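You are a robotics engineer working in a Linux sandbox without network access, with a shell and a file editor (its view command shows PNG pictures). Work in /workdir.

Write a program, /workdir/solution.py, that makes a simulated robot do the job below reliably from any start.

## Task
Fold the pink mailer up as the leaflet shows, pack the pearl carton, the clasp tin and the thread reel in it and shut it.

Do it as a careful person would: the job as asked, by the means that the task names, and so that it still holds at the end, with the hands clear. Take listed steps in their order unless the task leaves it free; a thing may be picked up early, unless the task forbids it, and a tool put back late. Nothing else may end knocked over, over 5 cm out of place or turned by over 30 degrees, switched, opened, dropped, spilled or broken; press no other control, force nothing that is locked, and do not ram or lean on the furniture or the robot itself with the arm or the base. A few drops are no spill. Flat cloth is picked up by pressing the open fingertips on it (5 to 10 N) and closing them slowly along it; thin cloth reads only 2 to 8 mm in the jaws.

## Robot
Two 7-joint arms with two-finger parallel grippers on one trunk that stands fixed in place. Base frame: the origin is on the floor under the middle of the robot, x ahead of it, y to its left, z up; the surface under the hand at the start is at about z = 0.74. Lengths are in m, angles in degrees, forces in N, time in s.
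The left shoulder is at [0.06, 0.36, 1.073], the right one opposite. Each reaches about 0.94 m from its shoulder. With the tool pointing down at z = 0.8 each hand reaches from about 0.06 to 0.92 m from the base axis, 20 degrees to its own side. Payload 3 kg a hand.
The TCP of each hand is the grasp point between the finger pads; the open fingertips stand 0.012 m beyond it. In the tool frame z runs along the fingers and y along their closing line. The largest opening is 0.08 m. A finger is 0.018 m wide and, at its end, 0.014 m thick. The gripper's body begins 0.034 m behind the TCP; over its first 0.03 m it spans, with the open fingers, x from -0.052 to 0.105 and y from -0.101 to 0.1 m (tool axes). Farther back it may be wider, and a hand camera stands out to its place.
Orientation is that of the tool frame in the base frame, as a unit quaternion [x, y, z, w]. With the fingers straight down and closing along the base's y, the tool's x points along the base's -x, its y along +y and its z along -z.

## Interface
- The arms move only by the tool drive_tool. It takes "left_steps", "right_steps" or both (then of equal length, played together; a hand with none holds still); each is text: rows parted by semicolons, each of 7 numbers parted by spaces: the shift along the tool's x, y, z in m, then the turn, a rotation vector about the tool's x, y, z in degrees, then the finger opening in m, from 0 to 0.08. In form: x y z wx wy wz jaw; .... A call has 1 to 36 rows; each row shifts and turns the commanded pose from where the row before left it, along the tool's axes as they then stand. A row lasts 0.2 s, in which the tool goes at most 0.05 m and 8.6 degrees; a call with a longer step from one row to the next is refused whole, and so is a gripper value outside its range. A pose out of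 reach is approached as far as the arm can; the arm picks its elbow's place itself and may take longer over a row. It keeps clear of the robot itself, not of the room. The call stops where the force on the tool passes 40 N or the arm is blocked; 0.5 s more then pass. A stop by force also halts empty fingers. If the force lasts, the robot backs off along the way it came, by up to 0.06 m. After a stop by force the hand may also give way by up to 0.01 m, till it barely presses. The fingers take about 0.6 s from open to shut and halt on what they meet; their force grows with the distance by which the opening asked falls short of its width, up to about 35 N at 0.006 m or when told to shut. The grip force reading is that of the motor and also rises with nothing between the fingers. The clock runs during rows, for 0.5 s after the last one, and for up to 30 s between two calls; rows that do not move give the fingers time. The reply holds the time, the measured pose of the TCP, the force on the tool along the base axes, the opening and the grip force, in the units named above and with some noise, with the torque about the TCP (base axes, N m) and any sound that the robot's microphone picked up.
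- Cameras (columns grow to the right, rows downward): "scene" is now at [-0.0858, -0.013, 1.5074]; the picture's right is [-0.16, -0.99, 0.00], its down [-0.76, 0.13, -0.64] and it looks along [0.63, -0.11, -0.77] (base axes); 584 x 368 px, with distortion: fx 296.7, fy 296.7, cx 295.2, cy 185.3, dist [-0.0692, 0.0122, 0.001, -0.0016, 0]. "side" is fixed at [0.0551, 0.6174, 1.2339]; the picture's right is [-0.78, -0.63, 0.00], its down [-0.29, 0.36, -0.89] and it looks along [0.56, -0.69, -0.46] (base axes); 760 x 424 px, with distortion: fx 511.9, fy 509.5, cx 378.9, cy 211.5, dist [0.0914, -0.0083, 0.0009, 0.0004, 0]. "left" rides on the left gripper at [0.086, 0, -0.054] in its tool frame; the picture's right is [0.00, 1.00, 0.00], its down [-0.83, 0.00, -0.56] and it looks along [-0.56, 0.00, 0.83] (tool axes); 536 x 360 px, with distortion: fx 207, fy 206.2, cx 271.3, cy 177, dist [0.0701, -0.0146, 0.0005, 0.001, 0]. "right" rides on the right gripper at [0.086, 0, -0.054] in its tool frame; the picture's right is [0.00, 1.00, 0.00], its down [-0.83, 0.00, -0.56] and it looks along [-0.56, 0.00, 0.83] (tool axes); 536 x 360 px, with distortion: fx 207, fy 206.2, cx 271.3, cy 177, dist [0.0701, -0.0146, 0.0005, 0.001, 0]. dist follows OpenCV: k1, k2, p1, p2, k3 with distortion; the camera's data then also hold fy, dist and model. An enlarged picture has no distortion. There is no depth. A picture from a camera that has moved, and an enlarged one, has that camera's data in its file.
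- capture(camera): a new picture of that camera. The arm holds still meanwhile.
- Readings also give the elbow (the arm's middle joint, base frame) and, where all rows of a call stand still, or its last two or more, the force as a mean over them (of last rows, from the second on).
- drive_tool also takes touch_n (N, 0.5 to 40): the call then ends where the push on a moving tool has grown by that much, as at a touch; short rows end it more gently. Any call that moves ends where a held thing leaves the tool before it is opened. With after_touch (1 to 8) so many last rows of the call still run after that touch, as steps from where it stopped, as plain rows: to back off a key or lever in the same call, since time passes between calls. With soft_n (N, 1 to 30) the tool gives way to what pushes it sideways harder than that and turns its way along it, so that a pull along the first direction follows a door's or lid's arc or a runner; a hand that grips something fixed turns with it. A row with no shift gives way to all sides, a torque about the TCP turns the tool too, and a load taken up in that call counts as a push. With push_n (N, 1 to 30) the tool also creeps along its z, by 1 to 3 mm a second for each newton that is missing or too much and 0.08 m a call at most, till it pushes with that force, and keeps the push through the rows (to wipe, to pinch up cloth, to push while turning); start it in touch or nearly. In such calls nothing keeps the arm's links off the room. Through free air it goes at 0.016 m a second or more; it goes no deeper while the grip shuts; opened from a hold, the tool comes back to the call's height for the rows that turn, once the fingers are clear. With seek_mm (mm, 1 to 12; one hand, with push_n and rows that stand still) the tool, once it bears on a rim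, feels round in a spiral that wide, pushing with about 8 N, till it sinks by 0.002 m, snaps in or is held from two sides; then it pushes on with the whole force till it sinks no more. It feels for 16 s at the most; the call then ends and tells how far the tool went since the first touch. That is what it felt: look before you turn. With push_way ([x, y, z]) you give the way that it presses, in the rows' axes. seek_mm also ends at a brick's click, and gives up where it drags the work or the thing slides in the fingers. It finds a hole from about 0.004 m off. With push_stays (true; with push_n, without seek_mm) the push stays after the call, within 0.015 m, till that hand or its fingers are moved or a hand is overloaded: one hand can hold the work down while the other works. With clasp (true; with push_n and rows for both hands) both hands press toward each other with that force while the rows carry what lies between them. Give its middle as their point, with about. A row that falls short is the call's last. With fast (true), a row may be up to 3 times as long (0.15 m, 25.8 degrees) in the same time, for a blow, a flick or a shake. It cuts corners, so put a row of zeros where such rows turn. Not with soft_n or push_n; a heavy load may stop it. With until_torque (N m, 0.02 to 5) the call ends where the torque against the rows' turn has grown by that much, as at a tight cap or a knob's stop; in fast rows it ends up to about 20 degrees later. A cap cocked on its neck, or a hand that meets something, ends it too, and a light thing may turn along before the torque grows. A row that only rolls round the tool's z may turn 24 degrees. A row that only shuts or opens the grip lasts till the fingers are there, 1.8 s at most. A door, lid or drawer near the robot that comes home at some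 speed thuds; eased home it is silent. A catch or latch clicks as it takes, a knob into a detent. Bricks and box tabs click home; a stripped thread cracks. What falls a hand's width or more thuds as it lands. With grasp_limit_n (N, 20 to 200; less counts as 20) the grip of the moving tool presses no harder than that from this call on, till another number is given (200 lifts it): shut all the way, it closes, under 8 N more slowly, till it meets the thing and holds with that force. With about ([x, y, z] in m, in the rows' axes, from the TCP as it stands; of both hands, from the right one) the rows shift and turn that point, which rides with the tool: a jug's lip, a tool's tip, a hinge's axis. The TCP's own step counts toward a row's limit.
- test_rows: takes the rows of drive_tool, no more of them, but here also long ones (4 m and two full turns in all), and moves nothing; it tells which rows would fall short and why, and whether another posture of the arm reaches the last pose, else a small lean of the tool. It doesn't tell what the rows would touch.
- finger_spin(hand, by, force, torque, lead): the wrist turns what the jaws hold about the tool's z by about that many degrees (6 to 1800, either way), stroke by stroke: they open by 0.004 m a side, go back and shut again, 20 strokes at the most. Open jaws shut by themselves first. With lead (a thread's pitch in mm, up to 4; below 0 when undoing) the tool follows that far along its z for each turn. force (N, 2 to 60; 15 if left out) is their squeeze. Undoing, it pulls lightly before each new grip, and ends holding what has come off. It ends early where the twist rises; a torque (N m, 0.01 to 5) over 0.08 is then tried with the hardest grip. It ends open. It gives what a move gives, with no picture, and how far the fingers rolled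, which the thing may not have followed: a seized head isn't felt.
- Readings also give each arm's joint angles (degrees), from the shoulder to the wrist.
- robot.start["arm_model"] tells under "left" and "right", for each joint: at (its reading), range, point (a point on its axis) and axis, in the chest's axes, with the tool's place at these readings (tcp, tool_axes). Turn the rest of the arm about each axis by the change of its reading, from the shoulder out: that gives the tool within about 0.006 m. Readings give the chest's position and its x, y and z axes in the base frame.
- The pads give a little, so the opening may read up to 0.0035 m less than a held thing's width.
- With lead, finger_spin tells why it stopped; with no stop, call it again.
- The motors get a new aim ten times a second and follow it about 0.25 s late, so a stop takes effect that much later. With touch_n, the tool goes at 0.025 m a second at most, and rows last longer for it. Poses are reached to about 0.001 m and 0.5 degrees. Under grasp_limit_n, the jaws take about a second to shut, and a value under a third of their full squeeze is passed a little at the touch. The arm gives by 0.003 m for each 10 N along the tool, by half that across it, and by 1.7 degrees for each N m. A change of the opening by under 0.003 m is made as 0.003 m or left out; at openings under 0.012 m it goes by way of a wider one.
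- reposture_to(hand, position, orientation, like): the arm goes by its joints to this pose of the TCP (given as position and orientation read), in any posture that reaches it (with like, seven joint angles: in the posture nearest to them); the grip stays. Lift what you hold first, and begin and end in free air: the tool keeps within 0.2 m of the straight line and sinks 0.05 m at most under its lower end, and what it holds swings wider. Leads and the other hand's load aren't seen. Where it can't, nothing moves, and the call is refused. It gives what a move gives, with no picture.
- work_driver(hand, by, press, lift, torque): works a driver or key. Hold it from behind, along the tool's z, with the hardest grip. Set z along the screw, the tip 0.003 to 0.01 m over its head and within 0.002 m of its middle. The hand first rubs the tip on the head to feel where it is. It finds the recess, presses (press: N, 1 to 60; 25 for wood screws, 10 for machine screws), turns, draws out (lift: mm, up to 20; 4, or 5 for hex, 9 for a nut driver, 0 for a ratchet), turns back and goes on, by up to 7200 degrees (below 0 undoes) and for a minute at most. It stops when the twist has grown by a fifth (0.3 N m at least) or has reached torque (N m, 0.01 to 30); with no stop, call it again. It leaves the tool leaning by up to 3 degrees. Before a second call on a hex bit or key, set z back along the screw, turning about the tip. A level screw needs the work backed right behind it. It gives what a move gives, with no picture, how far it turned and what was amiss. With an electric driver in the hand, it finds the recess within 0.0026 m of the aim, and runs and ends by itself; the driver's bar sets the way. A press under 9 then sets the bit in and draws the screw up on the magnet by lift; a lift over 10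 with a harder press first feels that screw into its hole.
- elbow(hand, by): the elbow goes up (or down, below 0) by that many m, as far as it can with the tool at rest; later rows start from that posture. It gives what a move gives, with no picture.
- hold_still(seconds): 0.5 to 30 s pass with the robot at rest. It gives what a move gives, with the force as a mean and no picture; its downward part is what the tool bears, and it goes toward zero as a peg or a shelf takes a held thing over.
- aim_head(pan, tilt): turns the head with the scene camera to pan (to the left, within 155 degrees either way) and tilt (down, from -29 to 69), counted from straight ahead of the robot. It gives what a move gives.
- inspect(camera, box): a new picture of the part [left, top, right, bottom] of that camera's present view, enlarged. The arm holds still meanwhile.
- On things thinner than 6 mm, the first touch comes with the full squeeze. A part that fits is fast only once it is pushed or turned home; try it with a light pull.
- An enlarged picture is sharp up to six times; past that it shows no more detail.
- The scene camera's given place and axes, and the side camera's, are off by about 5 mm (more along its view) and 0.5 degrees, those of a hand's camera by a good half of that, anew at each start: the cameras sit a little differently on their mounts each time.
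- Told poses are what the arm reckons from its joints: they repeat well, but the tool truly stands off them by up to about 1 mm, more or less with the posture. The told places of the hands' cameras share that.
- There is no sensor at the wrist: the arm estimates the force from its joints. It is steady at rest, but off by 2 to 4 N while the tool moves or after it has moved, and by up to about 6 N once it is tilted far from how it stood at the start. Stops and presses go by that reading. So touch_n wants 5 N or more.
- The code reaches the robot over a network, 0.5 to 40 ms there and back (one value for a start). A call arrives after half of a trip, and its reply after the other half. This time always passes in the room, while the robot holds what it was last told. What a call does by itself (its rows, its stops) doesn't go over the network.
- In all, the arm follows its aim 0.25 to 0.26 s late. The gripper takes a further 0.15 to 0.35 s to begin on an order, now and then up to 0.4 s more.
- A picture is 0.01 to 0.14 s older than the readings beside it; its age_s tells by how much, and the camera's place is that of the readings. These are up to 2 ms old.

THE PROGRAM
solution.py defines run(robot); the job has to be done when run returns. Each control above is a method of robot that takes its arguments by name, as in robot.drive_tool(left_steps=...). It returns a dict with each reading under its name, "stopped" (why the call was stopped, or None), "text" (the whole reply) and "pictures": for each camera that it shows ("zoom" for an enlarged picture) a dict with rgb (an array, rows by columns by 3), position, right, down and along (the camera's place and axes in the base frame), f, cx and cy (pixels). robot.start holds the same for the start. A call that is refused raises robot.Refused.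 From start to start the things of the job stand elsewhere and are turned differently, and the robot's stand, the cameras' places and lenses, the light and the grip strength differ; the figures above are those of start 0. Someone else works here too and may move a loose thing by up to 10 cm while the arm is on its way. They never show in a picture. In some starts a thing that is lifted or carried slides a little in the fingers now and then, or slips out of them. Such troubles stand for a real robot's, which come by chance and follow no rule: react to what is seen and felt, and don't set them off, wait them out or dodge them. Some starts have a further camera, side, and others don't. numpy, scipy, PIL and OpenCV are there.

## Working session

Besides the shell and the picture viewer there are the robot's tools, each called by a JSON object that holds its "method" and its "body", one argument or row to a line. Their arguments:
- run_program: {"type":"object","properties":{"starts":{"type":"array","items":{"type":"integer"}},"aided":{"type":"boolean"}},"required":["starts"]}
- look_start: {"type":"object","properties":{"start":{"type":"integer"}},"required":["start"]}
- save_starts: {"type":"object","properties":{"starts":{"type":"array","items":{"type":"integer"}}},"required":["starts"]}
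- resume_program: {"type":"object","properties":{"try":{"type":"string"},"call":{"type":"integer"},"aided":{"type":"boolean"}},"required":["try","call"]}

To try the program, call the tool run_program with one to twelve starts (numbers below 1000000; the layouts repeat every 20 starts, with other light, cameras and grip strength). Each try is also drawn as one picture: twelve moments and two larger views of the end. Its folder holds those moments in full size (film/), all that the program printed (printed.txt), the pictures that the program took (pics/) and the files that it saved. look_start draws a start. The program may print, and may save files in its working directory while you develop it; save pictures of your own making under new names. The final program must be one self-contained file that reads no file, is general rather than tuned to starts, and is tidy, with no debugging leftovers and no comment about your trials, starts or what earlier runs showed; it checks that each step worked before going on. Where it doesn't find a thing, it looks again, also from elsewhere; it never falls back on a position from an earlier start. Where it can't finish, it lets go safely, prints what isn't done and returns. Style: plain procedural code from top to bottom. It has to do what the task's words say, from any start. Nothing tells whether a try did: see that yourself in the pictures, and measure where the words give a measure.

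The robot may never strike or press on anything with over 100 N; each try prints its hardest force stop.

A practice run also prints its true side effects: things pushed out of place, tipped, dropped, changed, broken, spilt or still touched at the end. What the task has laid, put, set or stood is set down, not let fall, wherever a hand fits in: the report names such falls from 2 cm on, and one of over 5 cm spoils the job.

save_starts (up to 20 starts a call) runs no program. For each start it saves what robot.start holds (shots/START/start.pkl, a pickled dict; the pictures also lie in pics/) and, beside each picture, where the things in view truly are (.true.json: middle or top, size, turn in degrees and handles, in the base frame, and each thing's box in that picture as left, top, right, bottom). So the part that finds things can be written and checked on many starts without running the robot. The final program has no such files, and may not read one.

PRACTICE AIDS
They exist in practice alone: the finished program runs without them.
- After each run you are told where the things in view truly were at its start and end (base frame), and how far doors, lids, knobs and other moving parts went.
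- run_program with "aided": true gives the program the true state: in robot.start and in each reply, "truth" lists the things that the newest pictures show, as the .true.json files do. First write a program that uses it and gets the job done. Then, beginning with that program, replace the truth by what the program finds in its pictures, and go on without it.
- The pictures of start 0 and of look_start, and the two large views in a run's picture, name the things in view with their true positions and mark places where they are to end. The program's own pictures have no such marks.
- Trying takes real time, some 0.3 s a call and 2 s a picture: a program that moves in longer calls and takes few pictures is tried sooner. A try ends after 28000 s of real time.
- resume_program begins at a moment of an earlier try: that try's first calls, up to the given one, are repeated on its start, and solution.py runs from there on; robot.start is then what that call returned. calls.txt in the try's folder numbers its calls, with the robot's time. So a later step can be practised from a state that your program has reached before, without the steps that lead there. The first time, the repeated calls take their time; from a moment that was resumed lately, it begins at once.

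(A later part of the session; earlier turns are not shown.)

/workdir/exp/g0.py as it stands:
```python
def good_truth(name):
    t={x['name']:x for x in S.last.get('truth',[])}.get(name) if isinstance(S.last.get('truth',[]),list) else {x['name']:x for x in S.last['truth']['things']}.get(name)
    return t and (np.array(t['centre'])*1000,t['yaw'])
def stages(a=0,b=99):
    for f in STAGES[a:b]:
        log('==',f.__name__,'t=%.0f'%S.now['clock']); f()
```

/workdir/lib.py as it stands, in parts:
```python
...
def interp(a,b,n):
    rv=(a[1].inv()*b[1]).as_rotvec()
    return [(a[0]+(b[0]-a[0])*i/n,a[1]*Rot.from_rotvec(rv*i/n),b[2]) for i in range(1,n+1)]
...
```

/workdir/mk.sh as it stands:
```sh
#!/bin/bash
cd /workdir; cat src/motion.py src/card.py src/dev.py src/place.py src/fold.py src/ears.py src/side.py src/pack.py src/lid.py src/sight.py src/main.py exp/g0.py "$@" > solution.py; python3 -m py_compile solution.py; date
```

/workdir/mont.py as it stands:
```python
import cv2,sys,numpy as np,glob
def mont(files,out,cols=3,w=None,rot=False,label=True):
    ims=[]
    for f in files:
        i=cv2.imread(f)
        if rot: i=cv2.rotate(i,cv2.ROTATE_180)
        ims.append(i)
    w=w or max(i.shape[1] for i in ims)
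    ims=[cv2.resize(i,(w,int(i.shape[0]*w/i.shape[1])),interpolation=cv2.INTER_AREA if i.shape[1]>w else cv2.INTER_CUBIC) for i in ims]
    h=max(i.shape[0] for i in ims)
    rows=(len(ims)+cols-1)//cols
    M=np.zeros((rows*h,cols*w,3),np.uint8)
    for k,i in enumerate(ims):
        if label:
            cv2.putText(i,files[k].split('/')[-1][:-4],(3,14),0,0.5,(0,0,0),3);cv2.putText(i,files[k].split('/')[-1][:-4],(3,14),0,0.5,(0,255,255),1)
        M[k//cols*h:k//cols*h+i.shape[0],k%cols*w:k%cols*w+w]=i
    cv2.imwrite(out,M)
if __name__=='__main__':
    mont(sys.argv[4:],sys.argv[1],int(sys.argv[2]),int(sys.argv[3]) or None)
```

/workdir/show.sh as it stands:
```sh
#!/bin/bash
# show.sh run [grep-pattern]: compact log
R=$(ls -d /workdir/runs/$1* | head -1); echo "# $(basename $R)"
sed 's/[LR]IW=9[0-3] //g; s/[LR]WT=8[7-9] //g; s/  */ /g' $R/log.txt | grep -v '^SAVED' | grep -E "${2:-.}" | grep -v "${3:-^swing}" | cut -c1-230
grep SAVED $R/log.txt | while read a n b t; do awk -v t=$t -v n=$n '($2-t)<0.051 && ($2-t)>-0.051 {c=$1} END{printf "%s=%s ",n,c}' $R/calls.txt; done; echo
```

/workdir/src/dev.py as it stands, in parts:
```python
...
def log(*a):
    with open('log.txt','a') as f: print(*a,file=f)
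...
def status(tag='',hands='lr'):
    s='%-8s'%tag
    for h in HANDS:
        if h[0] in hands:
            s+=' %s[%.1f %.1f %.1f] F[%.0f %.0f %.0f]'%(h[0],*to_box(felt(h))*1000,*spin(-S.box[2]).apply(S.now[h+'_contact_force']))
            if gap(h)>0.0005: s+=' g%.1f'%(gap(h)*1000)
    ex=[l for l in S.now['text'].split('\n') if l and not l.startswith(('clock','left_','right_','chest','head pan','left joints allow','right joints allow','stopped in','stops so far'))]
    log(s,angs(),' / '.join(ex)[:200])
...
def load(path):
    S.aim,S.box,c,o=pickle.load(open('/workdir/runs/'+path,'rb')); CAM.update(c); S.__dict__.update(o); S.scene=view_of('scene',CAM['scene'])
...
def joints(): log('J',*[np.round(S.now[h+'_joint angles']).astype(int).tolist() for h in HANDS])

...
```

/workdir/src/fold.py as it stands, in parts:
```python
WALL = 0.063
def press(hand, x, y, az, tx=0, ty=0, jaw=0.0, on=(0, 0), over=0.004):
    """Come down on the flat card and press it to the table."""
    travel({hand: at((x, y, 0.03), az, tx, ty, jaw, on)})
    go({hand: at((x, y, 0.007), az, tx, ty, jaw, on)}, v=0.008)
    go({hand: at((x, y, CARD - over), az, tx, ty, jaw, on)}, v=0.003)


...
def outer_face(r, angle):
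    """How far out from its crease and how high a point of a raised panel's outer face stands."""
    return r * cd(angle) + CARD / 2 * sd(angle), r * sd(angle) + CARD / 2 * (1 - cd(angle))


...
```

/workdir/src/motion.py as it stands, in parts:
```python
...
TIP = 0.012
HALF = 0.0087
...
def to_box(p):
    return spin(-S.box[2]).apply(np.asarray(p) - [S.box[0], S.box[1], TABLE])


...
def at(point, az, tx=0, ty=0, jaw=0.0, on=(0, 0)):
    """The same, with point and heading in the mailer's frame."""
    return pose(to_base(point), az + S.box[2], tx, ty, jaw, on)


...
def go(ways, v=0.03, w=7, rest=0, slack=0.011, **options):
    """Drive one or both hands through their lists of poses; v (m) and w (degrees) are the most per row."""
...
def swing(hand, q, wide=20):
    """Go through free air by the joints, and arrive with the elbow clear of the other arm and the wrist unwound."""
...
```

{"method": "run_program", "body": {
  "starts": [0,10,15],
  "aided": true
}}

```text
start 0: the program ran to its end; ended at 434 s after 172 calls; force stops 0; side effects: mailer front is still touched; mailer right inner is still touched; mailer left back ear is still touched; picture: runs/088_start0/film.png
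truly, at the start (base frame, m): pink mailer middle [0.509, 0.07, 0.741], turned -86.0 degrees; pearl carton middle [0.628, -0.228, 0.759], turned -80.0 degrees; pink mailer inside top [0.513, 0.07, 0.743], turned -86.0 degrees; clasp tin middle [0.549, -0.242, 0.758], turned -84.0 degrees; thread reel middle [0.469, -0.242, 0.758], turned -84.0 degrees; beige project board middle [0.549, -0.237, 0.745], turned -84.0 degrees; pink mailer right inner wall middle [0.522, -0.119, 0.741], turned to 0.0 degrees (shut 90.0, open 0.0); pink mailer back wall middle [0.595, 0.075, 0.741], turned to -0.0 degrees (shut 90.0, open 0.0); pink mailer left back ear middle [0.586, 0.184, 0.741], turned to 0.0 degrees (shut 90.0, open 0.0); pink mailer right wall top middle [0.52, -0.085, 0.741], turned to 0.0 degrees (shut 90.0, open 0.0); pink mailer left lid wing middle [0.672, 0.181, 0.741], turned to 0.0 degrees (shut 90.0, open 0.0); pink mailer left outer wall middle [0.501, 0.189, 0.741], turned to -0.0 degrees (shut 90.0, open 0.0); pink mailer lid middle [0.678, 0.081, 0.741], turned to -0.0 degrees (shut 90.0, open 0.0); teal t-shirt middle [0.706, -0.462, 0.776], its own corners (two of the hem, then the upper outer ends) [[0.71, -0.541, 0.745], [0.702, -0.469, 0.745], [0.804, -0.412, 0.745], [0.629, -0.516, 0.745]], the middle of its top edge [0.729, -0.378, 0.749], 20% lying open; pink mailer left wall top middle [0.499, 0.224, 0.741], turned to 0.0 degrees (shut 90.0, open 0.0); pink mailer right front ear middle [0.433, -0.045, 0.741], turned to -0.0 degrees (shut 90.0, open 0.0)
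truly, at the end (base frame, m): pink mailer middle [0.491, 0.2, 0.742], turned -89.0 degrees; pearl carton middle [0.628, -0.228, 0.759], turned -80.0 degrees; pink mailer inside top [0.495, 0.2, 0.743], turned -89.0 degrees; clasp tin middle [0.549, -0.242, 0.758], turned -84.0 degrees; thread reel middle [0.469, -0.242, 0.758], turned -84.0 degrees; pink mailer right wall top middle [0.491, 0.115, 0.806], turned to 66.3 degrees (shut 90.0, open 0.0); pink mailer left front ear middle [0.437, 0.308, 0.772], turned to 0.0 degrees (shut 90.0, open 0.0); pink mailer right inner wall middle [0.491, 0.149, 0.806], turned to 26.3 degrees (shut 90.0, open 0.0); pink mailer right outer wall middle [0.491, 0.111, 0.773], turned to 90.3 degrees (shut 90.0, open 0.0); pink mailer right front ear middle [0.462, 0.12, 0.771], turned to 103.3 degrees (shut 90.0, open 0.0); pink mailer right back ear middle [0.523, 0.115, 0.773], turned to 89.8 degrees (shut 90.0, open 0.0); pink mailer front wall middle [0.438, 0.199, 0.773], turned to 92.6 degrees (shut 90.0, open 0.0); pink mailer right lid wing middle [0.555, 0.1, 0.857], turned to -9.5 degrees (shut 90.0, open 0.0); pink mailer left outer wall middle [0.489, 0.32, 0.742], turned to 0.8 degrees (shut 90.0, open 0.0); pink mailer left back ear middle [0.521, 0.289, 0.773], turned to 80.1 degrees (shut 90.0, open 0.0); pink mailer left wall top middle [0.489, 0.354, 0.742], turned to 0.0 degrees (shut 90.0, open 0.0)
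truly, parts that move: pink mailer right inner wall turns from 90 (shut) to 0 (open) degrees: 0 at the start, 0 to 26.3 on the way, 26.3 at the end; pink mailer back wall turns from 90 (shut) to 0 (open) degrees: -0 at the start, -0.1 to 136.6 on the way, 88.1 at the end; pink mailer left back ear turns from 90 (shut) to 0 (open) degrees: 0 at the start, -1.2 to 126.6 on the way, 80.1 at the end; pink mailer right wall top turns from 90 (shut) to 0 (open) degrees: 0 at the start, 0 to 66.3 on the way, 66.3 at the end; pink mailer left lid wing turns from 90 (shut) to 0 (open) degrees: 0 at the start, -1.4 to 0.2 on the way, -1.4 at the end; pink mailer left outer wall turns from 90 (shut) to 0 (open) degrees: -0 at the start, -0 to 2.7 on the way, 0.8 at the end; pink mailer lid turns from 90 (shut) to 0 (open) degrees: -0 at the start, -0.7 to 10 on the way, -0.7 at the end; pink mailer left wall top turns from 90 (shut) to 0 (open) degrees: 0 at the start, 0 to 0 on the way, 0 at the end

start 10: the program ran to its end; ended at 605 s after 260 calls; force stops 0; side effects: none; picture: runs/088_start10/film.png
truly, at the start (base frame, m): pink mailer middle [0.584, 0.208, 0.741], turned 10.0 degrees; pearl carton middle [0.577, -0.194, 0.759], turned 140.0 degrees; pink mailer inside top [0.583, 0.212, 0.743], turned 10.0 degrees; clasp tin middle [0.629, -0.133, 0.758], turned 136.0 degrees; thread reel middle [0.691, -0.081, 0.758], turned 136.0 degrees; pink mailer right back ear middle [0.676, 0.31, 0.741], turned to 0.0 degrees (shut 90.0, open 0.0); pink mailer right outer wall middle [0.702, 0.229, 0.741], turned to -0.0 degrees (shut 90.0, open 0.0); pink mailer back wall middle [0.569, 0.292, 0.741], turned to -0.0 degrees (shut 90.0,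 open 0.0); pink mailer right wall top middle [0.736, 0.235, 0.741], turned to 0.0 degrees (shut 90.0, open 0.0); pink mailer right front ear middle [0.706, 0.144, 0.741], turned to -0.0 degrees (shut 90.0, open 0.0); pink mailer right inner wall middle [0.77, 0.241, 0.741], turned to 0.0 degrees (shut 90.0, open 0.0); pink mailer front wall middle [0.599, 0.124, 0.741], turned to 0.0 degrees (shut 90.0, open 0.0); pink mailer right lid wing middle [0.653, 0.392, 0.741], turned to 0.0 degrees (shut 90.0, open 0.0); pink mailer lid middle [0.554, 0.375, 0.741], turned to -0.0 degrees (shut 90.0, open 0.0); pink mailer left back ear middle [0.462, 0.272, 0.741], turned to 0.0 degrees (shut 90.0, open 0.0); pink mailer left outer wall middle [0.466, 0.187, 0.741], turned to -0.0 degrees (shut 90.0, open 0.0)
truly, at the end (base frame, m): pink mailer middle [0.518, 0.201, 0.741], turned -94.0 degrees; pearl carton middle [0.577, -0.194, 0.759], turned 140.0 degrees; pink mailer inside top [0.522, 0.201, 0.743], turned -94.0 degrees; clasp tin middle [0.629, -0.133, 0.758], turned 136.0 degrees; thread reel middle [0.691, -0.081, 0.758], turned 136.0 degrees; pink mailer right front ear middle [0.474, 0.116, 0.776], turned to 83.3 degrees (shut 90.0, open 0.0); pink mailer right lid wing middle [0.607, 0.094, 0.849], turned to -7.8 degrees (shut 90.0, open 0.0); pink mailer right back ear middle [0.574, 0.088, 0.77], turned to 0.3 degrees (shut 90.0, open 0.0); pink mailer right outer wall middle [0.509, 0.081, 0.742], turned to 0.0 degrees (shut 90.0, open 0.0); pink mailer lid middle [0.611, 0.194, 0.85], turned to -0.0 degrees (shut 90.0, open 0.0); pink mailer right wall top middle [0.507, 0.047, 0.742], turned to 13.7 degrees (shut 90.0, open 0.0); pink mailer left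 front ear middle [0.464, 0.314, 0.771], turned to 0.0 degrees (shut 90.0, open 0.0); pink mailer back wall middle [0.582, 0.196, 0.771], turned to 70.2 degrees (shut 90.0, open 0.0); pink mailer front wall middle [0.457, 0.205, 0.772], turned to 76.5 degrees (shut 90.0, open 0.0); pink mailer left inner wall middle [0.531, 0.39, 0.742], turned to 0.0 degrees (shut 90.0, open 0.0); pink mailer right inner wall middle [0.504, 0.013, 0.75], turned to -1.1 degrees (shut 90.0, open 0.0)
truly, parts that move: pink mailer right back ear turns from 90 (shut) to 0 (open) degrees: 0 at the start, 0 to 3.5 on the way, 0.3 at the end; pink mailer right outer wall turns from 90 (shut) to 0 (open) degrees: -0 at the start, -1.3 to 2.5 on the way, 0 at the end; pink mailer back wall turns from 90 (shut) to 0 (open) degrees: -0 at the start, -1.3 to 134.1 on the way, 70.2 at the end; pink mailer right wall top turns from 90 (shut) to 0 (open) degrees: 0 at the start, 0 to 29.2 on the way, 13.7 at the end; pink mailer right front ear turns from 90 (shut) to 0 (open) degrees: -0 at the start, -0 to 151.8 on the way, 83.3 at the end; pink mailer right inner wall turns from 90 (shut) to 0 (open) degrees: 0 at the start, -1.1 to 13.6 on the way, -1.1 at the end; pink mailer front wall turns from 90 (shut) to 0 (open) degrees: 0 at the start, 0 to 128.9 on the way, 76.5 at the end; pink mailer right lid wing turns from 90 (shut) to 0 (open) degrees: 0 at the start, -19.5 to 0.1 on the way, -7.8 at the end

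start 15: the program ran to its end; ended at 143 s after 79 calls; force stops 1, the hardest at 40 N; side effects: mailer is still touched; mailer front is still touched; picture: runs/088_start15/film.png
truly, at the start (base frame, m): pink mailer middle [0.457, 0.225, 0.741], turned 8.0 degrees; pearl carton middle [0.488, -0.178, 0.759], turned 138.0 degrees; pink mailer inside top [0.456, 0.229, 0.743], turned 8.0 degrees; clasp tin middle [0.542, -0.118, 0.758], turned 134.0 degrees; thread reel middle [0.605, -0.069, 0.758], turned 134.0 degrees; beige project board middle [0.545, -0.122, 0.745], turned 134.0 degrees; teal t-shirt middle [0.656, -0.412, 0.776], its own corners (two of the hem, then the upper outer ends) [[0.66, -0.491, 0.745], [0.652, -0.419, 0.745], [0.754, -0.362, 0.745], [0.579, -0.466, 0.745]], the middle of its top edge [0.679, -0.328, 0.749], 20% lying open; pink mailer right wall top middle [0.61, 0.248, 0.741], turned to 0.0 degrees (shut 90.0, open 0.0); white basket middle [0.665, -0.415, 0.782], turned 0.0 degrees; pink mailer right outer wall middle [0.575, 0.242, 0.741], turned to -0.0 degrees (shut 90.0, open 0.0); pink mailer right inner wall middle [0.644, 0.253, 0.741], turned to 0.0 degrees (shut 90.0, open 0.0); pink mailer right back ear middle [0.552, 0.324, 0.741], turned to 0.0 degrees (shut 90.0, open 0.0); pink mailer right front ear middle [0.576, 0.158, 0.741], turned to -0.0 degrees (shut 90.0, open 0.0); pink mailer right lid wing middle [0.531, 0.407, 0.741], turned to 0.0 degrees (shut 90.0, open 0.0); pink mailer back wall middle [0.444, 0.31, 0.741], turned to -0.0 degrees (shut 90.0, open 0.0); pink mailer front wall middle [0.469, 0.141, 0.741], turned to 0.0 degrees (shut 90.0, open 0.0)
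truly, at the end (base frame, m): pink mailer middle [0.337, 0.168, 0.742], turned -89.0 degrees; pearl carton middle [0.486, -0.183, 0.759], turned 139.0 degrees; pink mailer inside top [0.341, 0.168, 0.744], turned -89.0 degrees; clasp tin middle [0.539, -0.123, 0.758], turned 135.0 degrees; thread reel middle [0.602, -0.072, 0.758], turned 135.0 degrees; pink mailer front wall middle [0.252, 0.166, 0.747], turned to 7.3 degrees (shut 90.0, open 0.0); pink mailer right front ear middle [0.255, 0.057, 0.747], turned to 0.0 degrees (shut 90.0, open 0.0); pink mailer back wall middle [0.423, 0.169, 0.742], turned to 0.8 degrees (shut 90.0, open 0.0); pink mailer right outer wall middle [0.339, 0.048, 0.742], turned to 0.0 degrees (shut 90.0, open 0.0); pink mailer right back ear middle [0.423, 0.06, 0.742], turned to 0.0 degrees (shut 90.0, open 0.0); pink mailer right wall top middle [0.34, 0.013, 0.742], turned to -0.1 degrees (shut 90.0, open 0.0); pink mailer left outer wall middle [0.335, 0.287, 0.742], turned to 0.0 degrees (shut 90.0, open 0.0); pink mailer left front ear middle [0.251, 0.275, 0.747], turned to 0.0 degrees (shut 90.0, open 0.0); pink mailer left back ear middle [0.419, 0.278, 0.742], turned to 0.2 degrees (shut 90.0, open 0.0); pink mailer right inner wall middle [0.341, -0.022, 0.742], turned to 0.1 degrees (shut 90.0, open 0.0); pink mailer left wall top middle [0.334, 0.322, 0.742], turned to 0.0 degrees (shut 90.0, open 0.0)
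truly, parts that move: pink mailer right wall top turns from 90 (shut) to 0 (open) degrees: 0 at the start, -0.1 to 0 on the way, -0.1 at the end; pink mailer right outer wall turns from 90 (shut) to 0 (open) degrees: -0 at the start, -0 to -0 on the way, 0 at the end; pink mailer right inner wall turns from 90 (shut) to 0 (open) degrees: 0 at the start, 0 to 0.1 on the way, 0.1 at the end; pink mailer right back ear turns from 90 (shut) to 0 (open) degrees: 0 at the start, 0 to 0 on the way, 0 at the end; pink mailer right front ear turns from 90 (shut) to 0 (open) degrees: -0 at the start, -0 to -0 on the way, 0 at the end; pink mailer right lid wing turns from 90 (shut) to 0 (open) degrees: 0 at the start, 0 to 0 on the way, 0 at the end; pink mailer back wall turns from 90 (shut) to 0 (open) degrees: -0 at the start, -0 to 0.8 on the way, 0.8 at the end; pink mailer front wall turns from 90 (shut) to 0 (open) degrees: 0 at the start, 0 to 7.3 on the way, 7.3 at the end
```

```bash
cd /workdir; ./show.sh 088_start0 | tail -14; ./show.sh 088_start10 . xxxx| sed -n '/== first_ear/,$p' | cut -c1-200; ./show.sh 088_start15 . xxx | tail -7
```

```text
== right_side t=333
brace l[-74.0 -50.1 23.0] F[-2 -1 8] g2.9 BW=87 FW=93 LBE=74 M(-0 1 2 y0 t0) 
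brace l[-72.5 -50.9 23.8] F[-3 2 3] g2.9 BW=88 FW=93 LBE=80 M(1 -1 2 y0 t0) 
most BW=88 FW=92 LBE=82 M(-1 0 2 y0 t0) RFE=138 RLW=-10 
rest BW=88 FW=93 LBE=82 M(-0 0 2 y0 t0) RFE=100 
most BW=89 FW=93 LBE=80 M(-0 0 2 y0 t0) RBE=133 RFE=114 RLW=-10 
rest BW=89 FW=93 LBE=80 M(-0 0 2 y0 t0) RFE=104 RLW=-10 
under l[-73.1 -31.3 68.3] F[-3 -1 9] g2.9 r[224.2 -20.3 38.2] F[0 -2 1] BW=88 FW=93 LBE=80 LOW=3 M(-0 5 25 y0 t26) 
a90 l[-73.6 -51.2 23.6] F[-3 -1 5] g2.9 r[88.2 -29.3 135.2] F[-0 -1 -1] FW=93 LBE=80 M(-1 0 2 y0 t0) RFE=104 RIW=6 RLW=-10 ROW=86 RWT=8 
PROBE every row is in reach [ 42. 35. 5. 109. -4. 35. 50.]
TROUBLE the right hand fell short ['job:1238', 'stages:1237', 'right_side:1189', 'close_side:1201', 'roll_over:667', 'go:364', 'go:148']
abort l[-74.0 -51.1 23.2] F[-4 -1 0] g2.9 r[38.3 -0.1 66.9] F[7 -6 20] g78.5 FW=93 LBE=80 M(-2 1 2 y1 t0) RFE=103 RIW=26 RLW=-10 RWT=66 
J [138, -25, -139, 153, -33, 12, -60] [42, 35, 5, 109, -4, 35, 50]
placed=37 front=49 set=75 lid=113 ear1=134 
== first_ear t=314
swing right [ 5. 10. 54. 161. 19. -18. -62.] err [0.1 0.2 0. ] BW=77 FW=73 M(-1 -7 2 y-0 t0)
swing right [ 21. 28. 35. 127. -95. 9. 42.] err [0.2 0.2 0. ] BW=77 FW=73 M(-1 -7 2 y-0 t0)
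up r[39.6 -54.4 45.2] F[-1 -1 -2] g2.9 BW=74 FW=89 M(1 -0 3 y-0 t1) 
swing left [ -77. 30. 62. 140. 25. 22. -128.] err [ 0.4 -0.1 0.4] BW=74 FW=88 M(1 -0 2 y0 t0)
most BW=72 FW=88 M(1 -0 2 y0 t0) 
rest BW=72 FW=88 M(1 -0 2 y0 t0) 
swing left [ 59. -16. -88. 131. -21. 52. -75.] err [-0.1 -0. -0.4] BW=72 FW=76 M(2 -0 1 y0 t0)
swing right [ 86. -17. -65. 139. -21. 50. -54.] err [-0.6 0.2 0.2] M(2 -0 1 y0 t0)
LOOK 0.81 [516.8 198.8 -89.8] err [ 0.2 -0.8 -0.2] F 74/nan B 74/nan L -2/nan LBE 79/nan
== right_side t=377
swing left [ 74. -17. -88. 152. -14. 36. -91.] err [ 0.3 -0.5 -0.2] BW=72 FW=76 M(1 0 1 y-0 t0)
swing left [-77. 17. 81. 154. -14. 28. -73.] err [ 0.2 0.2 -0. ] BW=72 FW=76 M(1 0 1 y-0 t0)
brace l[-73.4 -52.3 20.2] F[-1 2 1] g2.9 BW=71 FW=94 M(-2 0 2 y-0 t0) 
brace l[-72.9 -52.6 20.6] F[0 1 1] g2.9 BW=70 FW=94 M(-5 0 2 y-0 t0) 
swing right [-15. 22. 52. 149. -1. -6. -38.] err [-0.4 0.3 0.1] BW=70 FW=94 M(-5 0 2 y-0 t0)
most BW=70 FW=93 M(-6 1 2 y1 t0) RFE=132 
rest BW=70 FW=93 M(-5 0 2 y1 t0) RFE=131 
swing right [-12. 35. 45. 132. -0. -6. -64.] err [ 0.2 0.8 -0.2] BW=70 FW=93 M(-5 0 2 y-0 t0) RFE=131
most BW=73 FW=94 M(-5 0 2 y-0 t0) RFE=140 
rest BW=72 FW=93 M(-5 0 2 y-0 t0) RFE=126 
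swing right [-24. 25. 54. 140. 0. 15. -66.] err [-0.1 -0.4 0.4] BW=72 FW=93 M(-4 0 2 y-0 t0) RFE=126
under l[-72.6 -33.1 66.1] F[2 -1 5] g2.9 r[223.8 -19.8 38.0] F[-1 -2 -2] BW=71 FW=93 M(-4 6 26 y-0 t26) RFE=126 
a90 l[-73.0 -52.7 21.6] F[-0 0 2] g2.9 r[88.0 -29.3 134.7] F[-0 -1 -1] BW=70 FW=93 M(-5 0 2 y-0 t1) RFE=125 
p110 l[-73.0 -52.7 21.6] F[-0 -0 2] g2.9 r[38.7 -0.8 56.6] F[1 -0 -1] g80.0 FW=93 M(-5 0 2 y-0 t1) RFE=124 RWT=14 
squeeze l[-73.0 -52.7 21.6] F[-0 0 2] g2.9 r[83.9 1.6 25.9] F[1 -1 0] g9.9 BW=70 FW=93 M(-5 0 2 y-0 t1) RFE=123 RWT=14 
press r[83.7 1.6 3.3] F[2 -2 5] g7.7 BW=70 FW=87 M(-5 -1 1 y-3 t0) RFE=84 RWT=14 
open r[83.6 1.7 3.3] F[0 -1 1] g19.8 BW=70 FW=86 M(-5 -1 1 y-3 t0) RFE=84 RWT=14 
squeeze l[-73.2 -52.6 20.8] F[-0 0 0] g7.7 r[84.2 1.1 25.6] F[-0 0 -1] g9.3 BW=70 FW=83 M(-4 1 2 y-3 t0) RFE=83 RWT=14 
press r[83.8 2.0 3.2] F[0 1 1] g7.0 BW=70 FW=85 M(-4 0 1 y-3 t0) RFE=83 RWT=14 
open r[83.4 1.8 3.2] F[-0 1 3] g19.8 BW=70 FW=84 M(-4 0 1 y-4 t0) RFE=84 RWT=14 
squeeze l[-73.2 -52.5 20.8] F[-0 0 0] g7.7 r[84.0 1.5 25.3] F[1 0 -2] g9.9 BW=70 FW=84 M(-4 0 2 y-4 t0) RFE=83 RWT=14 
press r[84.2 1.6 3.3] F[1 -3 3] g7.7 BW=70 FW=84 M(-4 0 2 y-4 t0) RFE=83 RWT=14 
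open r[83.4 1.6 3.3] F[-1 -2 2] g19.8 BW=70 FW=84 M(-3 0 1 y-4 t0) RFE=84 RWT=14 
squeeze l[-73.2 -52.5 20.8] F[-0 0 0] g7.7 r[84.2 1.5 24.8] F[-0 -0 -2] g9.6 BW=70 FW=83 M(-3 0 2 y-4 t0) RFE=83 RWT=14 
press r[84.0 1.7 3.4] F[1 2 3] g7.0 BW=70 FW=85 M(-3 0 1 y-4 t0) RFE=83 RWT=14 
open r[83.3 1.9 3.4] F[-2 0 2] g20.2 BW=70 FW=84 M(-3 0 1 y-4 t0) RFE=83 RWT=14 
squeeze l[-72.5 -51.9 20.7] F[-1 -1 1] g7.7 r[84.1 1.1 24.6] F[-1 -0 -2] g10.2 BW=70 FW=83 M(-3 1 2 y-4 t0) RFE=83 RWT=14 
press r[84.1 1.7 3.2] F[1 -2 4] g6.1 BW=70 FW=85 M(-3 0 1 y-4 t0) RFE=83 RWT=14 
open r[83.6 1.8 3.3] F[-1 -0 3] g20.2 BW=70 FW=84 M(-2 1 1 y-4 t0) RFE=83 RWT=14 
home r[83.8 1.9 3.1] F[6 -7 25] g20.2 BW=70 FW=76 M(-2 1 1 y-4 t0) RFE=83 RWT=14 
TROUBLE no click ['job:1238', 'stages:1237', 'right_side:1189']
abort l[-212.7 -76.7 99.6] F[0 1 0] g39.7 r[84.8 1.5 100.1] F[-1 -1 -2] g30.1 BW=70 FW=76 M(-2 1 1 y-4 t0) RFE=83 RWT=14 
J [-96, 16, 80, 155, -14, 30, -92] [41, 35, 5, 102, -4, 43, 48]
placed=61 front=74 set=100 lid=138 ear1=160 
== raise_walls t=125
swing right [128. 22. -47. 147. 0. 0. 82.] err [-0.5 -0.3 0. ] M(0 1 2 y-0 t0)
swing left [ -59. 34. 85. 148. -24. 56. -129.] err [ 0.4 -0.5 0.3] M(0 1 2 y-0 t0)
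TROUBLE stopped in row 6 (left hand): the force on the tool passed its limit at 40 N (the readings are from after the stop); the commanded pose is now the measured one ['job:1238', 'stages:1237', 'raise_walls:1160', 'raise_front_w
abort l[19.9 -6.2 4.1] F[-1 1 3] g40.2 r[37.8 -109.9 3.8] F[1 -2 -1] FW=7 M(1 5 2 y-0 t1) 
J [-35, 40, 55, 148, -38, 39, -123] [105, 37, -26, 140, 1, -12, 81]
placed=70 
```

```bash
cd /workdir && tail -6 runs/088_start15/calls.txt | cut -c1-420; grep -o "raise_front_wall:[0-9]*" runs/088_start15/log.txt; grep -n "def raise_front_wall" runs/088_start15/solution.py; ls runs/088_start15/pics | tail -4; ls runs/088_start10/pics | tail -14 | tr '\n' ' '; python3 mont.py pics/a.png 3 520 $(ls runs/088_start15/pics/*zoom.png | tail -1) $(ls runs/088_start10/pics/*zoom.png | tail -2)
```

```text
74 137.6 s drive_tool
75 138.7 s drive_tool
76 141.2 s drive_tool
77 142.9 s drive_tool
78 142.9 s inspect
79 143.0 s inspect
raise_front_wall:452
442:def raise_front_wall():
099_zoom.json
099_zoom.png
100_zoom.json
100_zoom.png
078_zoom.json 078_zoom.png 093_zoom.json 093_zoom.png 125_zoom.json 125_zoom.png 170_zoom.json 170_zoom.png 195_zoom.json 195_zoom.png 303_zoom.json 303_zoom.png 304_zoom.json 304_zoom.png 
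```

View /workdir/pics/a.png

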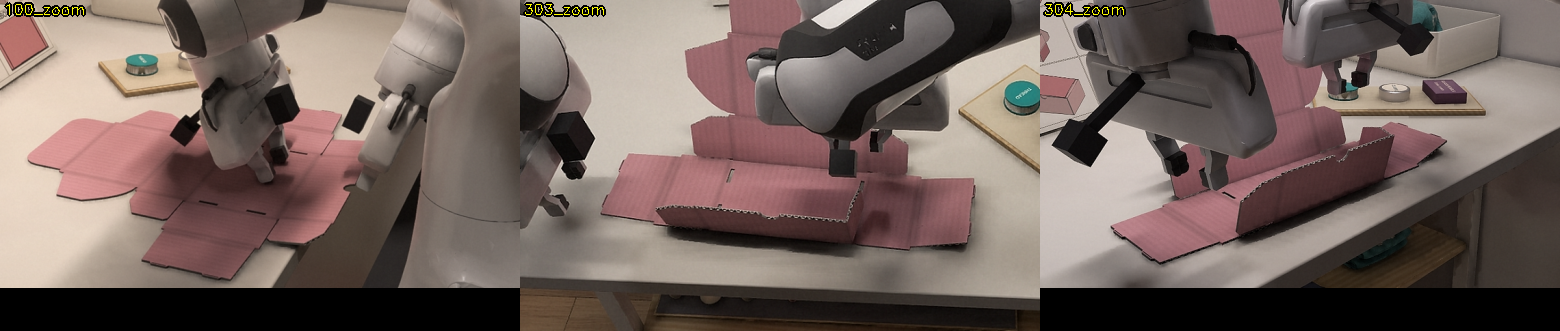

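```bash
cd /workdir && ./show.sh 088_start10 | sed -n '1,/== first_ear/p' | cut -c1-170; ./show.sh 088_start0 | sed -n '/== raise_walls/,/== right_side/p' | grep -E "LOOK|most|rest" | cut -c1-170;  ./show.sh 088_start15 | grep -E "LOOK" | tail -2; sed -n 452p runs/088_start15/solution.py; ls runs/088_start10/film
```

```text
# 088_start10
== survey t=0
== lay_out t=1
LOOK 0.77 [575.2 203.5 10.1] err [ 8.8 4.5 -0.1]
LOOK 0.81 [570.8 191.3 -18.1] err [9.2 4.7 0.1]
LOOK 0.81 [560.4 200.4 -47.4] err [9.6 3.6 0.4]
LOOK 0.81 [547.1 232.1 -85.7] err [ 8.9 2.9 -0.3]
LOOK 0.80 [541.5 235.2 -89.4] err [8.5 4.8 0.4]
LOOK 0.80 [541.5 235.1 -89.3] err [8.5 4.9 0.3]
LOOK 0.79 [473.2 163.1 -89.1] err [8.8 3.9 0.1]
LOOK cal 0.82 [482. 167.9 -88.9] err [ 0. -0.9 -0.1]
[-7.2 1.6 15.6 9.2 0.5 -3.2] [-1.2 -0.1 -1. 0.9 3.2 -1.4]
LOOK 0.90 [481.8 167.7 -88.9] err [ 0.2 -0.7 -0.1]
== raise_walls t=109
a110 l[20.8 -6.6 3.5] F[1 3 11] g39.7 r[39.6 -38.6 50.5] F[-0 -3 -1] FW=106 M(2 3 1 y-0 t0) 
LOOK 0.72 [484.2 167.7 -88.9] err [-0.2 -0.7 -0.1] F 67/nan
up r[39.2 -53.1 34.0] F[-1 2 8] g2.9 FW=89 M(-0 2 2 y-0 t0) 
most r[39.6 -40.2 30.9] F[4 0 2] g2.9 FW=116 M(1 -0 1 y-0 t0) 
rest r[40.3 -68.7 89.8] F[-0 -1 -2] g50.2 FW=64 M(1 1 2 y-0 t0) 
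up r[39.6 -53.7 49.6] F[1 0 3] g2.6 FW=89 M(1 1 2 y-0 t0) 
most r[39.9 -24.7 38.9] F[5 -0 3] g2.6 FW=129 M(1 -1 1 y-0 t0) 
rest r[40.1 -69.9 89.9] F[-1 1 -3] g49.9 FW=76 M(1 -0 2 y-0 t0) 
LOOK 0.89 [484.3 167.7 -88.5] err [-0.3 -0.7 -0.5] F 82/nan
up r[39.9 -54.0 38.1] F[-1 -1 -1] g2.9 FW=90 M(1 -0 2 y0 t0) 
tilt l[-49.5 85.8 3.6] F[1 -3 14] g39.7 r[39.6 -15.8 116.6] F[-1 -3 -4] g2.9 BW=46 FW=49 M(1 18 41 y0 t46) 
free l[-50.6 85.4 139.8] F[2 1 2] g39.7 r[39.5 -48.4 149.8] F[-2 0 -2] g40.0 BW=17 FW=73 M(1 3 18 y0 t17) 
down l[-50.1 85.2 139.8] F[2 0 2] g39.7 r[150.6 -3.0 3.0] F[-0 -1 8] BW=17 FW=73 M(1 1 2 y0 t0) 
a100 l[20.3 21.5 198.8] F[3 3 2] r[149.8 -2.9 3.2] F[-3 -0 7] BW=91 FW=73 L=10 M(-0 -8 2 y3 t0) TF=3 
a139 l[20.6 -12.3 63.7] F[4 -0 4] BW=134 FW=73 L=3 M(-0 -8 2 y4 t0) RLW=-20 
back l[20.3 170.7 257.2] F[2 -1 1] r[149.8 -2.9 3.1] F[-3 -1 8] BW=77 FW=73 M(-0 -9 2 y4 t0) 
LOOK 0.45 [415.4 210. -85.9] err [-7.4 0. -0.1] F 65/nan B 88/nan L -9/nan
== first_ear t=314
LOOK 0.87 [381.4 161.5 -88.8] err [1.6 0.5 0.8] F 55/nan
most r[39.6 -40.0 30.1] F[-1 -0 4] g2.9 FW=116 M(1 2 1 y-0 t0) 
rest r[40.5 -68.9 89.5] F[-1 -1 0] g49.6 FW=64 M(1 2 2 y-0 t0) 
most r[39.6 -23.9 39.5] F[-0 -2 3] g2.7 FW=129 M(0 -0 1 y-0 t0) 
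rest r[39.8 -68.9 90.0] F[0 -1 -1] g50.2 FW=76 M(0 1 2 y-0 t0) 
LOOK 0.88 [380.4 161.4 -89.3] err [ 1.6 -0.4 0.3] F 87/nan
LOOK 0.85 [372.3 208.1 -89.7] err [0.7 0.9 0.7] F 79/nan B 80/nan L 1/nan
most BW=66 FW=88 LBE=127 M(0 1 2 y0 t0) 
rest BW=66 FW=88 LBE=74 M(0 1 1 y0 t0) 
LOOK 0.87 [489.6 198. -90.2] err [1.4 2. 0.2] F 82/nan B 67/nan L -1/nan LBE 74/nan
LOOK cal 0.78 [332.2 168.4 -88.9] err [ 0.8 -0.4 -0.1]
LOOK 0.87 [332.2 168.4 -88.9] err [ 0.8 -0.4 -0.1]
    go({'right': [arc(a) for a in range(0, 111, 10)]}, v=0.006, rest=10)
00_0s.png
01_20s.png
02_49s.png
03_73s.png
04_98s.png
05_141s.png
06_189s.png
07_243s.png
08_303s.png
09_384s.png
10_507s.png
11_605s.png
```

```bash
cd /workdir && cat > exp/h3.py <<'E'
def job():
    load('088_start15/state_placed.pkl')
    finger = lambda out, z, lean, up=0: at((0.04, -0.054 - out, z), -90, lean, -15, on=(-HALF, -0.012, TIP - up))
    lean = lambda a: np.interp(a, (30, 90), (18, 23))
    arc = lambda a: finger(*outer_face(0.05, a), lean(a)) if a > 75 else finger(*outer_face(WALL - 0.002, a), lean(a), 0.013)
    holder = dict(az=90, tx=26, jaw=0.04, on=(HALF, 0))
    swing('right', finger(WALL + 0.02, 0.1, 18), -10)
    swing('left', at((0.02, 0.02, 0.12), **holder), 35)
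    press('left', 0.02, -0.01, **holder); status('press')
    go({'right': [finger(WALL + 0.02, 0, 18, 0.013), finger(WALL + 0.004, 0, 18, 0.013)]}, v=0.015); status('near'); joints()
    for a in (0,5,10,15,20,30,40):
        go({'right':arc(a)},v=0.006,rest=2); status('a%d'%a); log(to_box(arc(a).p)*1000)
    joints()
E
./mk.sh exp/h3.py
```

```text
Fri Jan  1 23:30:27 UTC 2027
```

{"method": "resume_program", "body": {
  "try": "088_start15",
  "call": 70,
  "aided": true
}}

```text
start 15: the program ran to its end; ended at 149 s after 13 calls; force stops 0; side effects: mailer is still touched; mailer front is still touched; picture: runs/089_start15/film.png
truly, at the start (base frame, m): pink mailer middle [0.457, 0.225, 0.741], turned 8.0 degrees; pearl carton middle [0.488, -0.178, 0.759], turned 138.0 degrees; pink mailer inside top [0.456, 0.229, 0.743], turned 8.0 degrees; clasp tin middle [0.542, -0.118, 0.758], turned 134.0 degrees; thread reel middle [0.605, -0.069, 0.758], turned 134.0 degrees; beige project board middle [0.545, -0.122, 0.745], turned 134.0 degrees; teal t-shirt middle [0.656, -0.412, 0.776], its own corners (two of the hem, then the upper outer ends) [[0.66, -0.491, 0.745], [0.652, -0.419, 0.745], [0.754, -0.362, 0.745], [0.579, -0.466, 0.745]], the middle of its top edge [0.679, -0.328, 0.749], 20% lying open; pink mailer right wall top middle [0.61, 0.248, 0.741], turned to 0.0 degrees (shut 90.0, open 0.0); white basket middle [0.665, -0.415, 0.782], turned 0.0 degrees; pink mailer right outer wall middle [0.575, 0.242, 0.741], turned to -0.0 degrees (shut 90.0, open 0.0); pink mailer right inner wall middle [0.644, 0.253, 0.741], turned to 0.0 degrees (shut 90.0, open 0.0); pink mailer right back ear middle [0.552, 0.324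, 0.741], turned to 0.0 degrees (shut 90.0, open 0.0); pink mailer right front ear middle [0.576, 0.158, 0.741], turned to -0.0 degrees (shut 90.0, open 0.0); pink mailer right lid wing middle [0.531, 0.407, 0.741], turned to 0.0 degrees (shut 90.0, open 0.0); pink mailer back wall middle [0.444, 0.31, 0.741], turned to -0.0 degrees (shut 90.0, open 0.0); pink mailer front wall middle [0.469, 0.141, 0.741], turned to 0.0 degrees (shut 90.0, open 0.0)
truly, at the end (base frame, m): pink mailer middle [0.336, 0.168, 0.741], turned -89.0 degrees; pearl carton middle [0.486, -0.183, 0.759], turned 139.0 degrees; pink mailer inside top [0.34, 0.168, 0.743], turned -89.0 degrees; clasp tin middle [0.539, -0.123, 0.758], turned 135.0 degrees; thread reel middle [0.602, -0.072, 0.758], turned 135.0 degrees; pink mailer front wall middle [0.257, 0.166, 0.76], turned to 35.4 degrees (shut 90.0, open 0.0); pink mailer right front ear middle [0.26, 0.057, 0.759], turned to 0.0 degrees (shut 90.0, open 0.0); pink mailer back wall middle [0.422, 0.17, 0.741], turned to -0.0 degrees (shut 90.0, open 0.0); pink mailer right outer wall middle [0.339, 0.048, 0.742], turned to 0.0 degrees (shut 90.0, open 0.0); pink mailer right back ear middle [0.423, 0.061, 0.742], turned to 0.0 degrees (shut 90.0, open 0.0); pink mailer right wall top middle [0.34, 0.013, 0.742], turned to -0.1 degrees (shut 90.0, open 0.0); pink mailer left outer wall middle [0.333, 0.288, 0.742], turned to 0.0 degrees (shut 90.0, open 0.0); pink mailer left front ear middle [0.255, 0.274, 0.759], turned to 0.0 degrees (shut 90.0, open 0.0); pink mailer left back ear middle [0.418, 0.278, 0.742], turned to 0.2 degrees (shut 90.0, open 0.0); pink mailer right inner wall middle [0.341, -0.021, 0.742], turned to 0.1 degrees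 (shut 90.0, open 0.0); pink mailer left wall top middle [0.333, 0.322, 0.742], turned to 0.0 degrees (shut 90.0, open 0.0)
truly, parts that move: pink mailer right wall top turns from 90 (shut) to 0 (open) degrees: 0 at the start, -0.1 to 0 on the way, -0.1 at the end; pink mailer right outer wall turns from 90 (shut) to 0 (open) degrees: -0 at the start, -0 to -0 on the way, 0 at the end; pink mailer right inner wall turns from 90 (shut) to 0 (open) degrees: 0 at the start, 0 to 0.1 on the way, 0.1 at the end; pink mailer right back ear turns from 90 (shut) to 0 (open) degrees: 0 at the start, 0 to 0 on the way, 0 at the end; pink mailer right front ear turns from 90 (shut) to 0 (open) degrees: -0 at the start, -0 to -0 on the way, 0 at the end; pink mailer right lid wing turns from 90 (shut) to 0 (open) degrees: 0 at the start, 0 to 0 on the way, 0 at the end; pink mailer back wall turns from 90 (shut) to 0 (open) degrees: -0 at the start, -0 to -0 on the way, -0 at the end; pink mailer front wall turns from 90 (shut) to 0 (open) degrees: 0 at the start, 0 to 35.4 on the way, 35.4 at the end
```

```bash
cd /workdir && ./show.sh 089
```

```text
# 089_start15
press l[19.7 -9.4 2.9] F[-2 -3 16] g40.4 r[40.7 -136.9 99.7] F[1 -2 0] M(0 1 1 y-0 t0) 
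near l[19.8 -9.4 2.9] F[-2 -3 16] g40.4 r[40.5 -121.4 -0.3] F[-1 -1 0] M(0 1 1 y-0 t0) 
J [-35, 40, 55, 149, -38, 39, -122] [105, 40, -26, 139, -1, -13, 84]
a0 l[19.8 -9.2 2.9] F[-2 -2 16] g40.4 r[40.5 -116.0 -0.2] F[1 -5 -0] M(0 1 1 y-0 t0) 
[ 40. -115. 0.]
a5 l[19.8 -9.2 2.9] F[-2 -2 16] g40.4 r[40.3 -115.9 4.7] F[-1 -2 -2] FW=4 M(0 2 1 y-0 t0) 
[ 40. -114.9 5.3]
a10 l[19.8 -8.8 3.1] F[-1 -1 14] g40.4 r[40.5 -115.2 10.1] F[-1 -3 -2] FW=9 M(0 2 1 y-0 t0) 
[ 40. -114.3 10.6]
a15 l[19.9 -7.9 3.1] F[-1 1 15] g40.4 r[40.6 -114.1 14.8] F[1 -3 -3] FW=12 M(0 3 1 y-0 t0) 
[ 40. -113.3 15.8]
a20 l[19.9 -7.9 3.1] F[-1 1 15] g40.4 r[41.2 -113.9 20.2] F[0 -5 -2] FW=16 M(0 3 1 y-0 t0) 
[ 40. -111.8 21. ]
a30 l[19.9 -7.4 3.1] F[-3 2 15] g40.4 r[41.1 -109.7 29.5] F[-0 -6 -2] FW=25 M(0 3 1 y-0 t0) 
[ 40. -107.6 30.7]
a40 l[19.6 -6.6 2.9] F[-2 3 15] g40.4 r[41.0 -102.9 38.9] F[0 -4 -0] FW=35 M(0 4 1 y-0 t0) 
[ 40. -101.7 39.6]
J [-35, 40, 55, 148, -38, 39, -122] [106, 34, -29, 141, -2, -9, 81]
```

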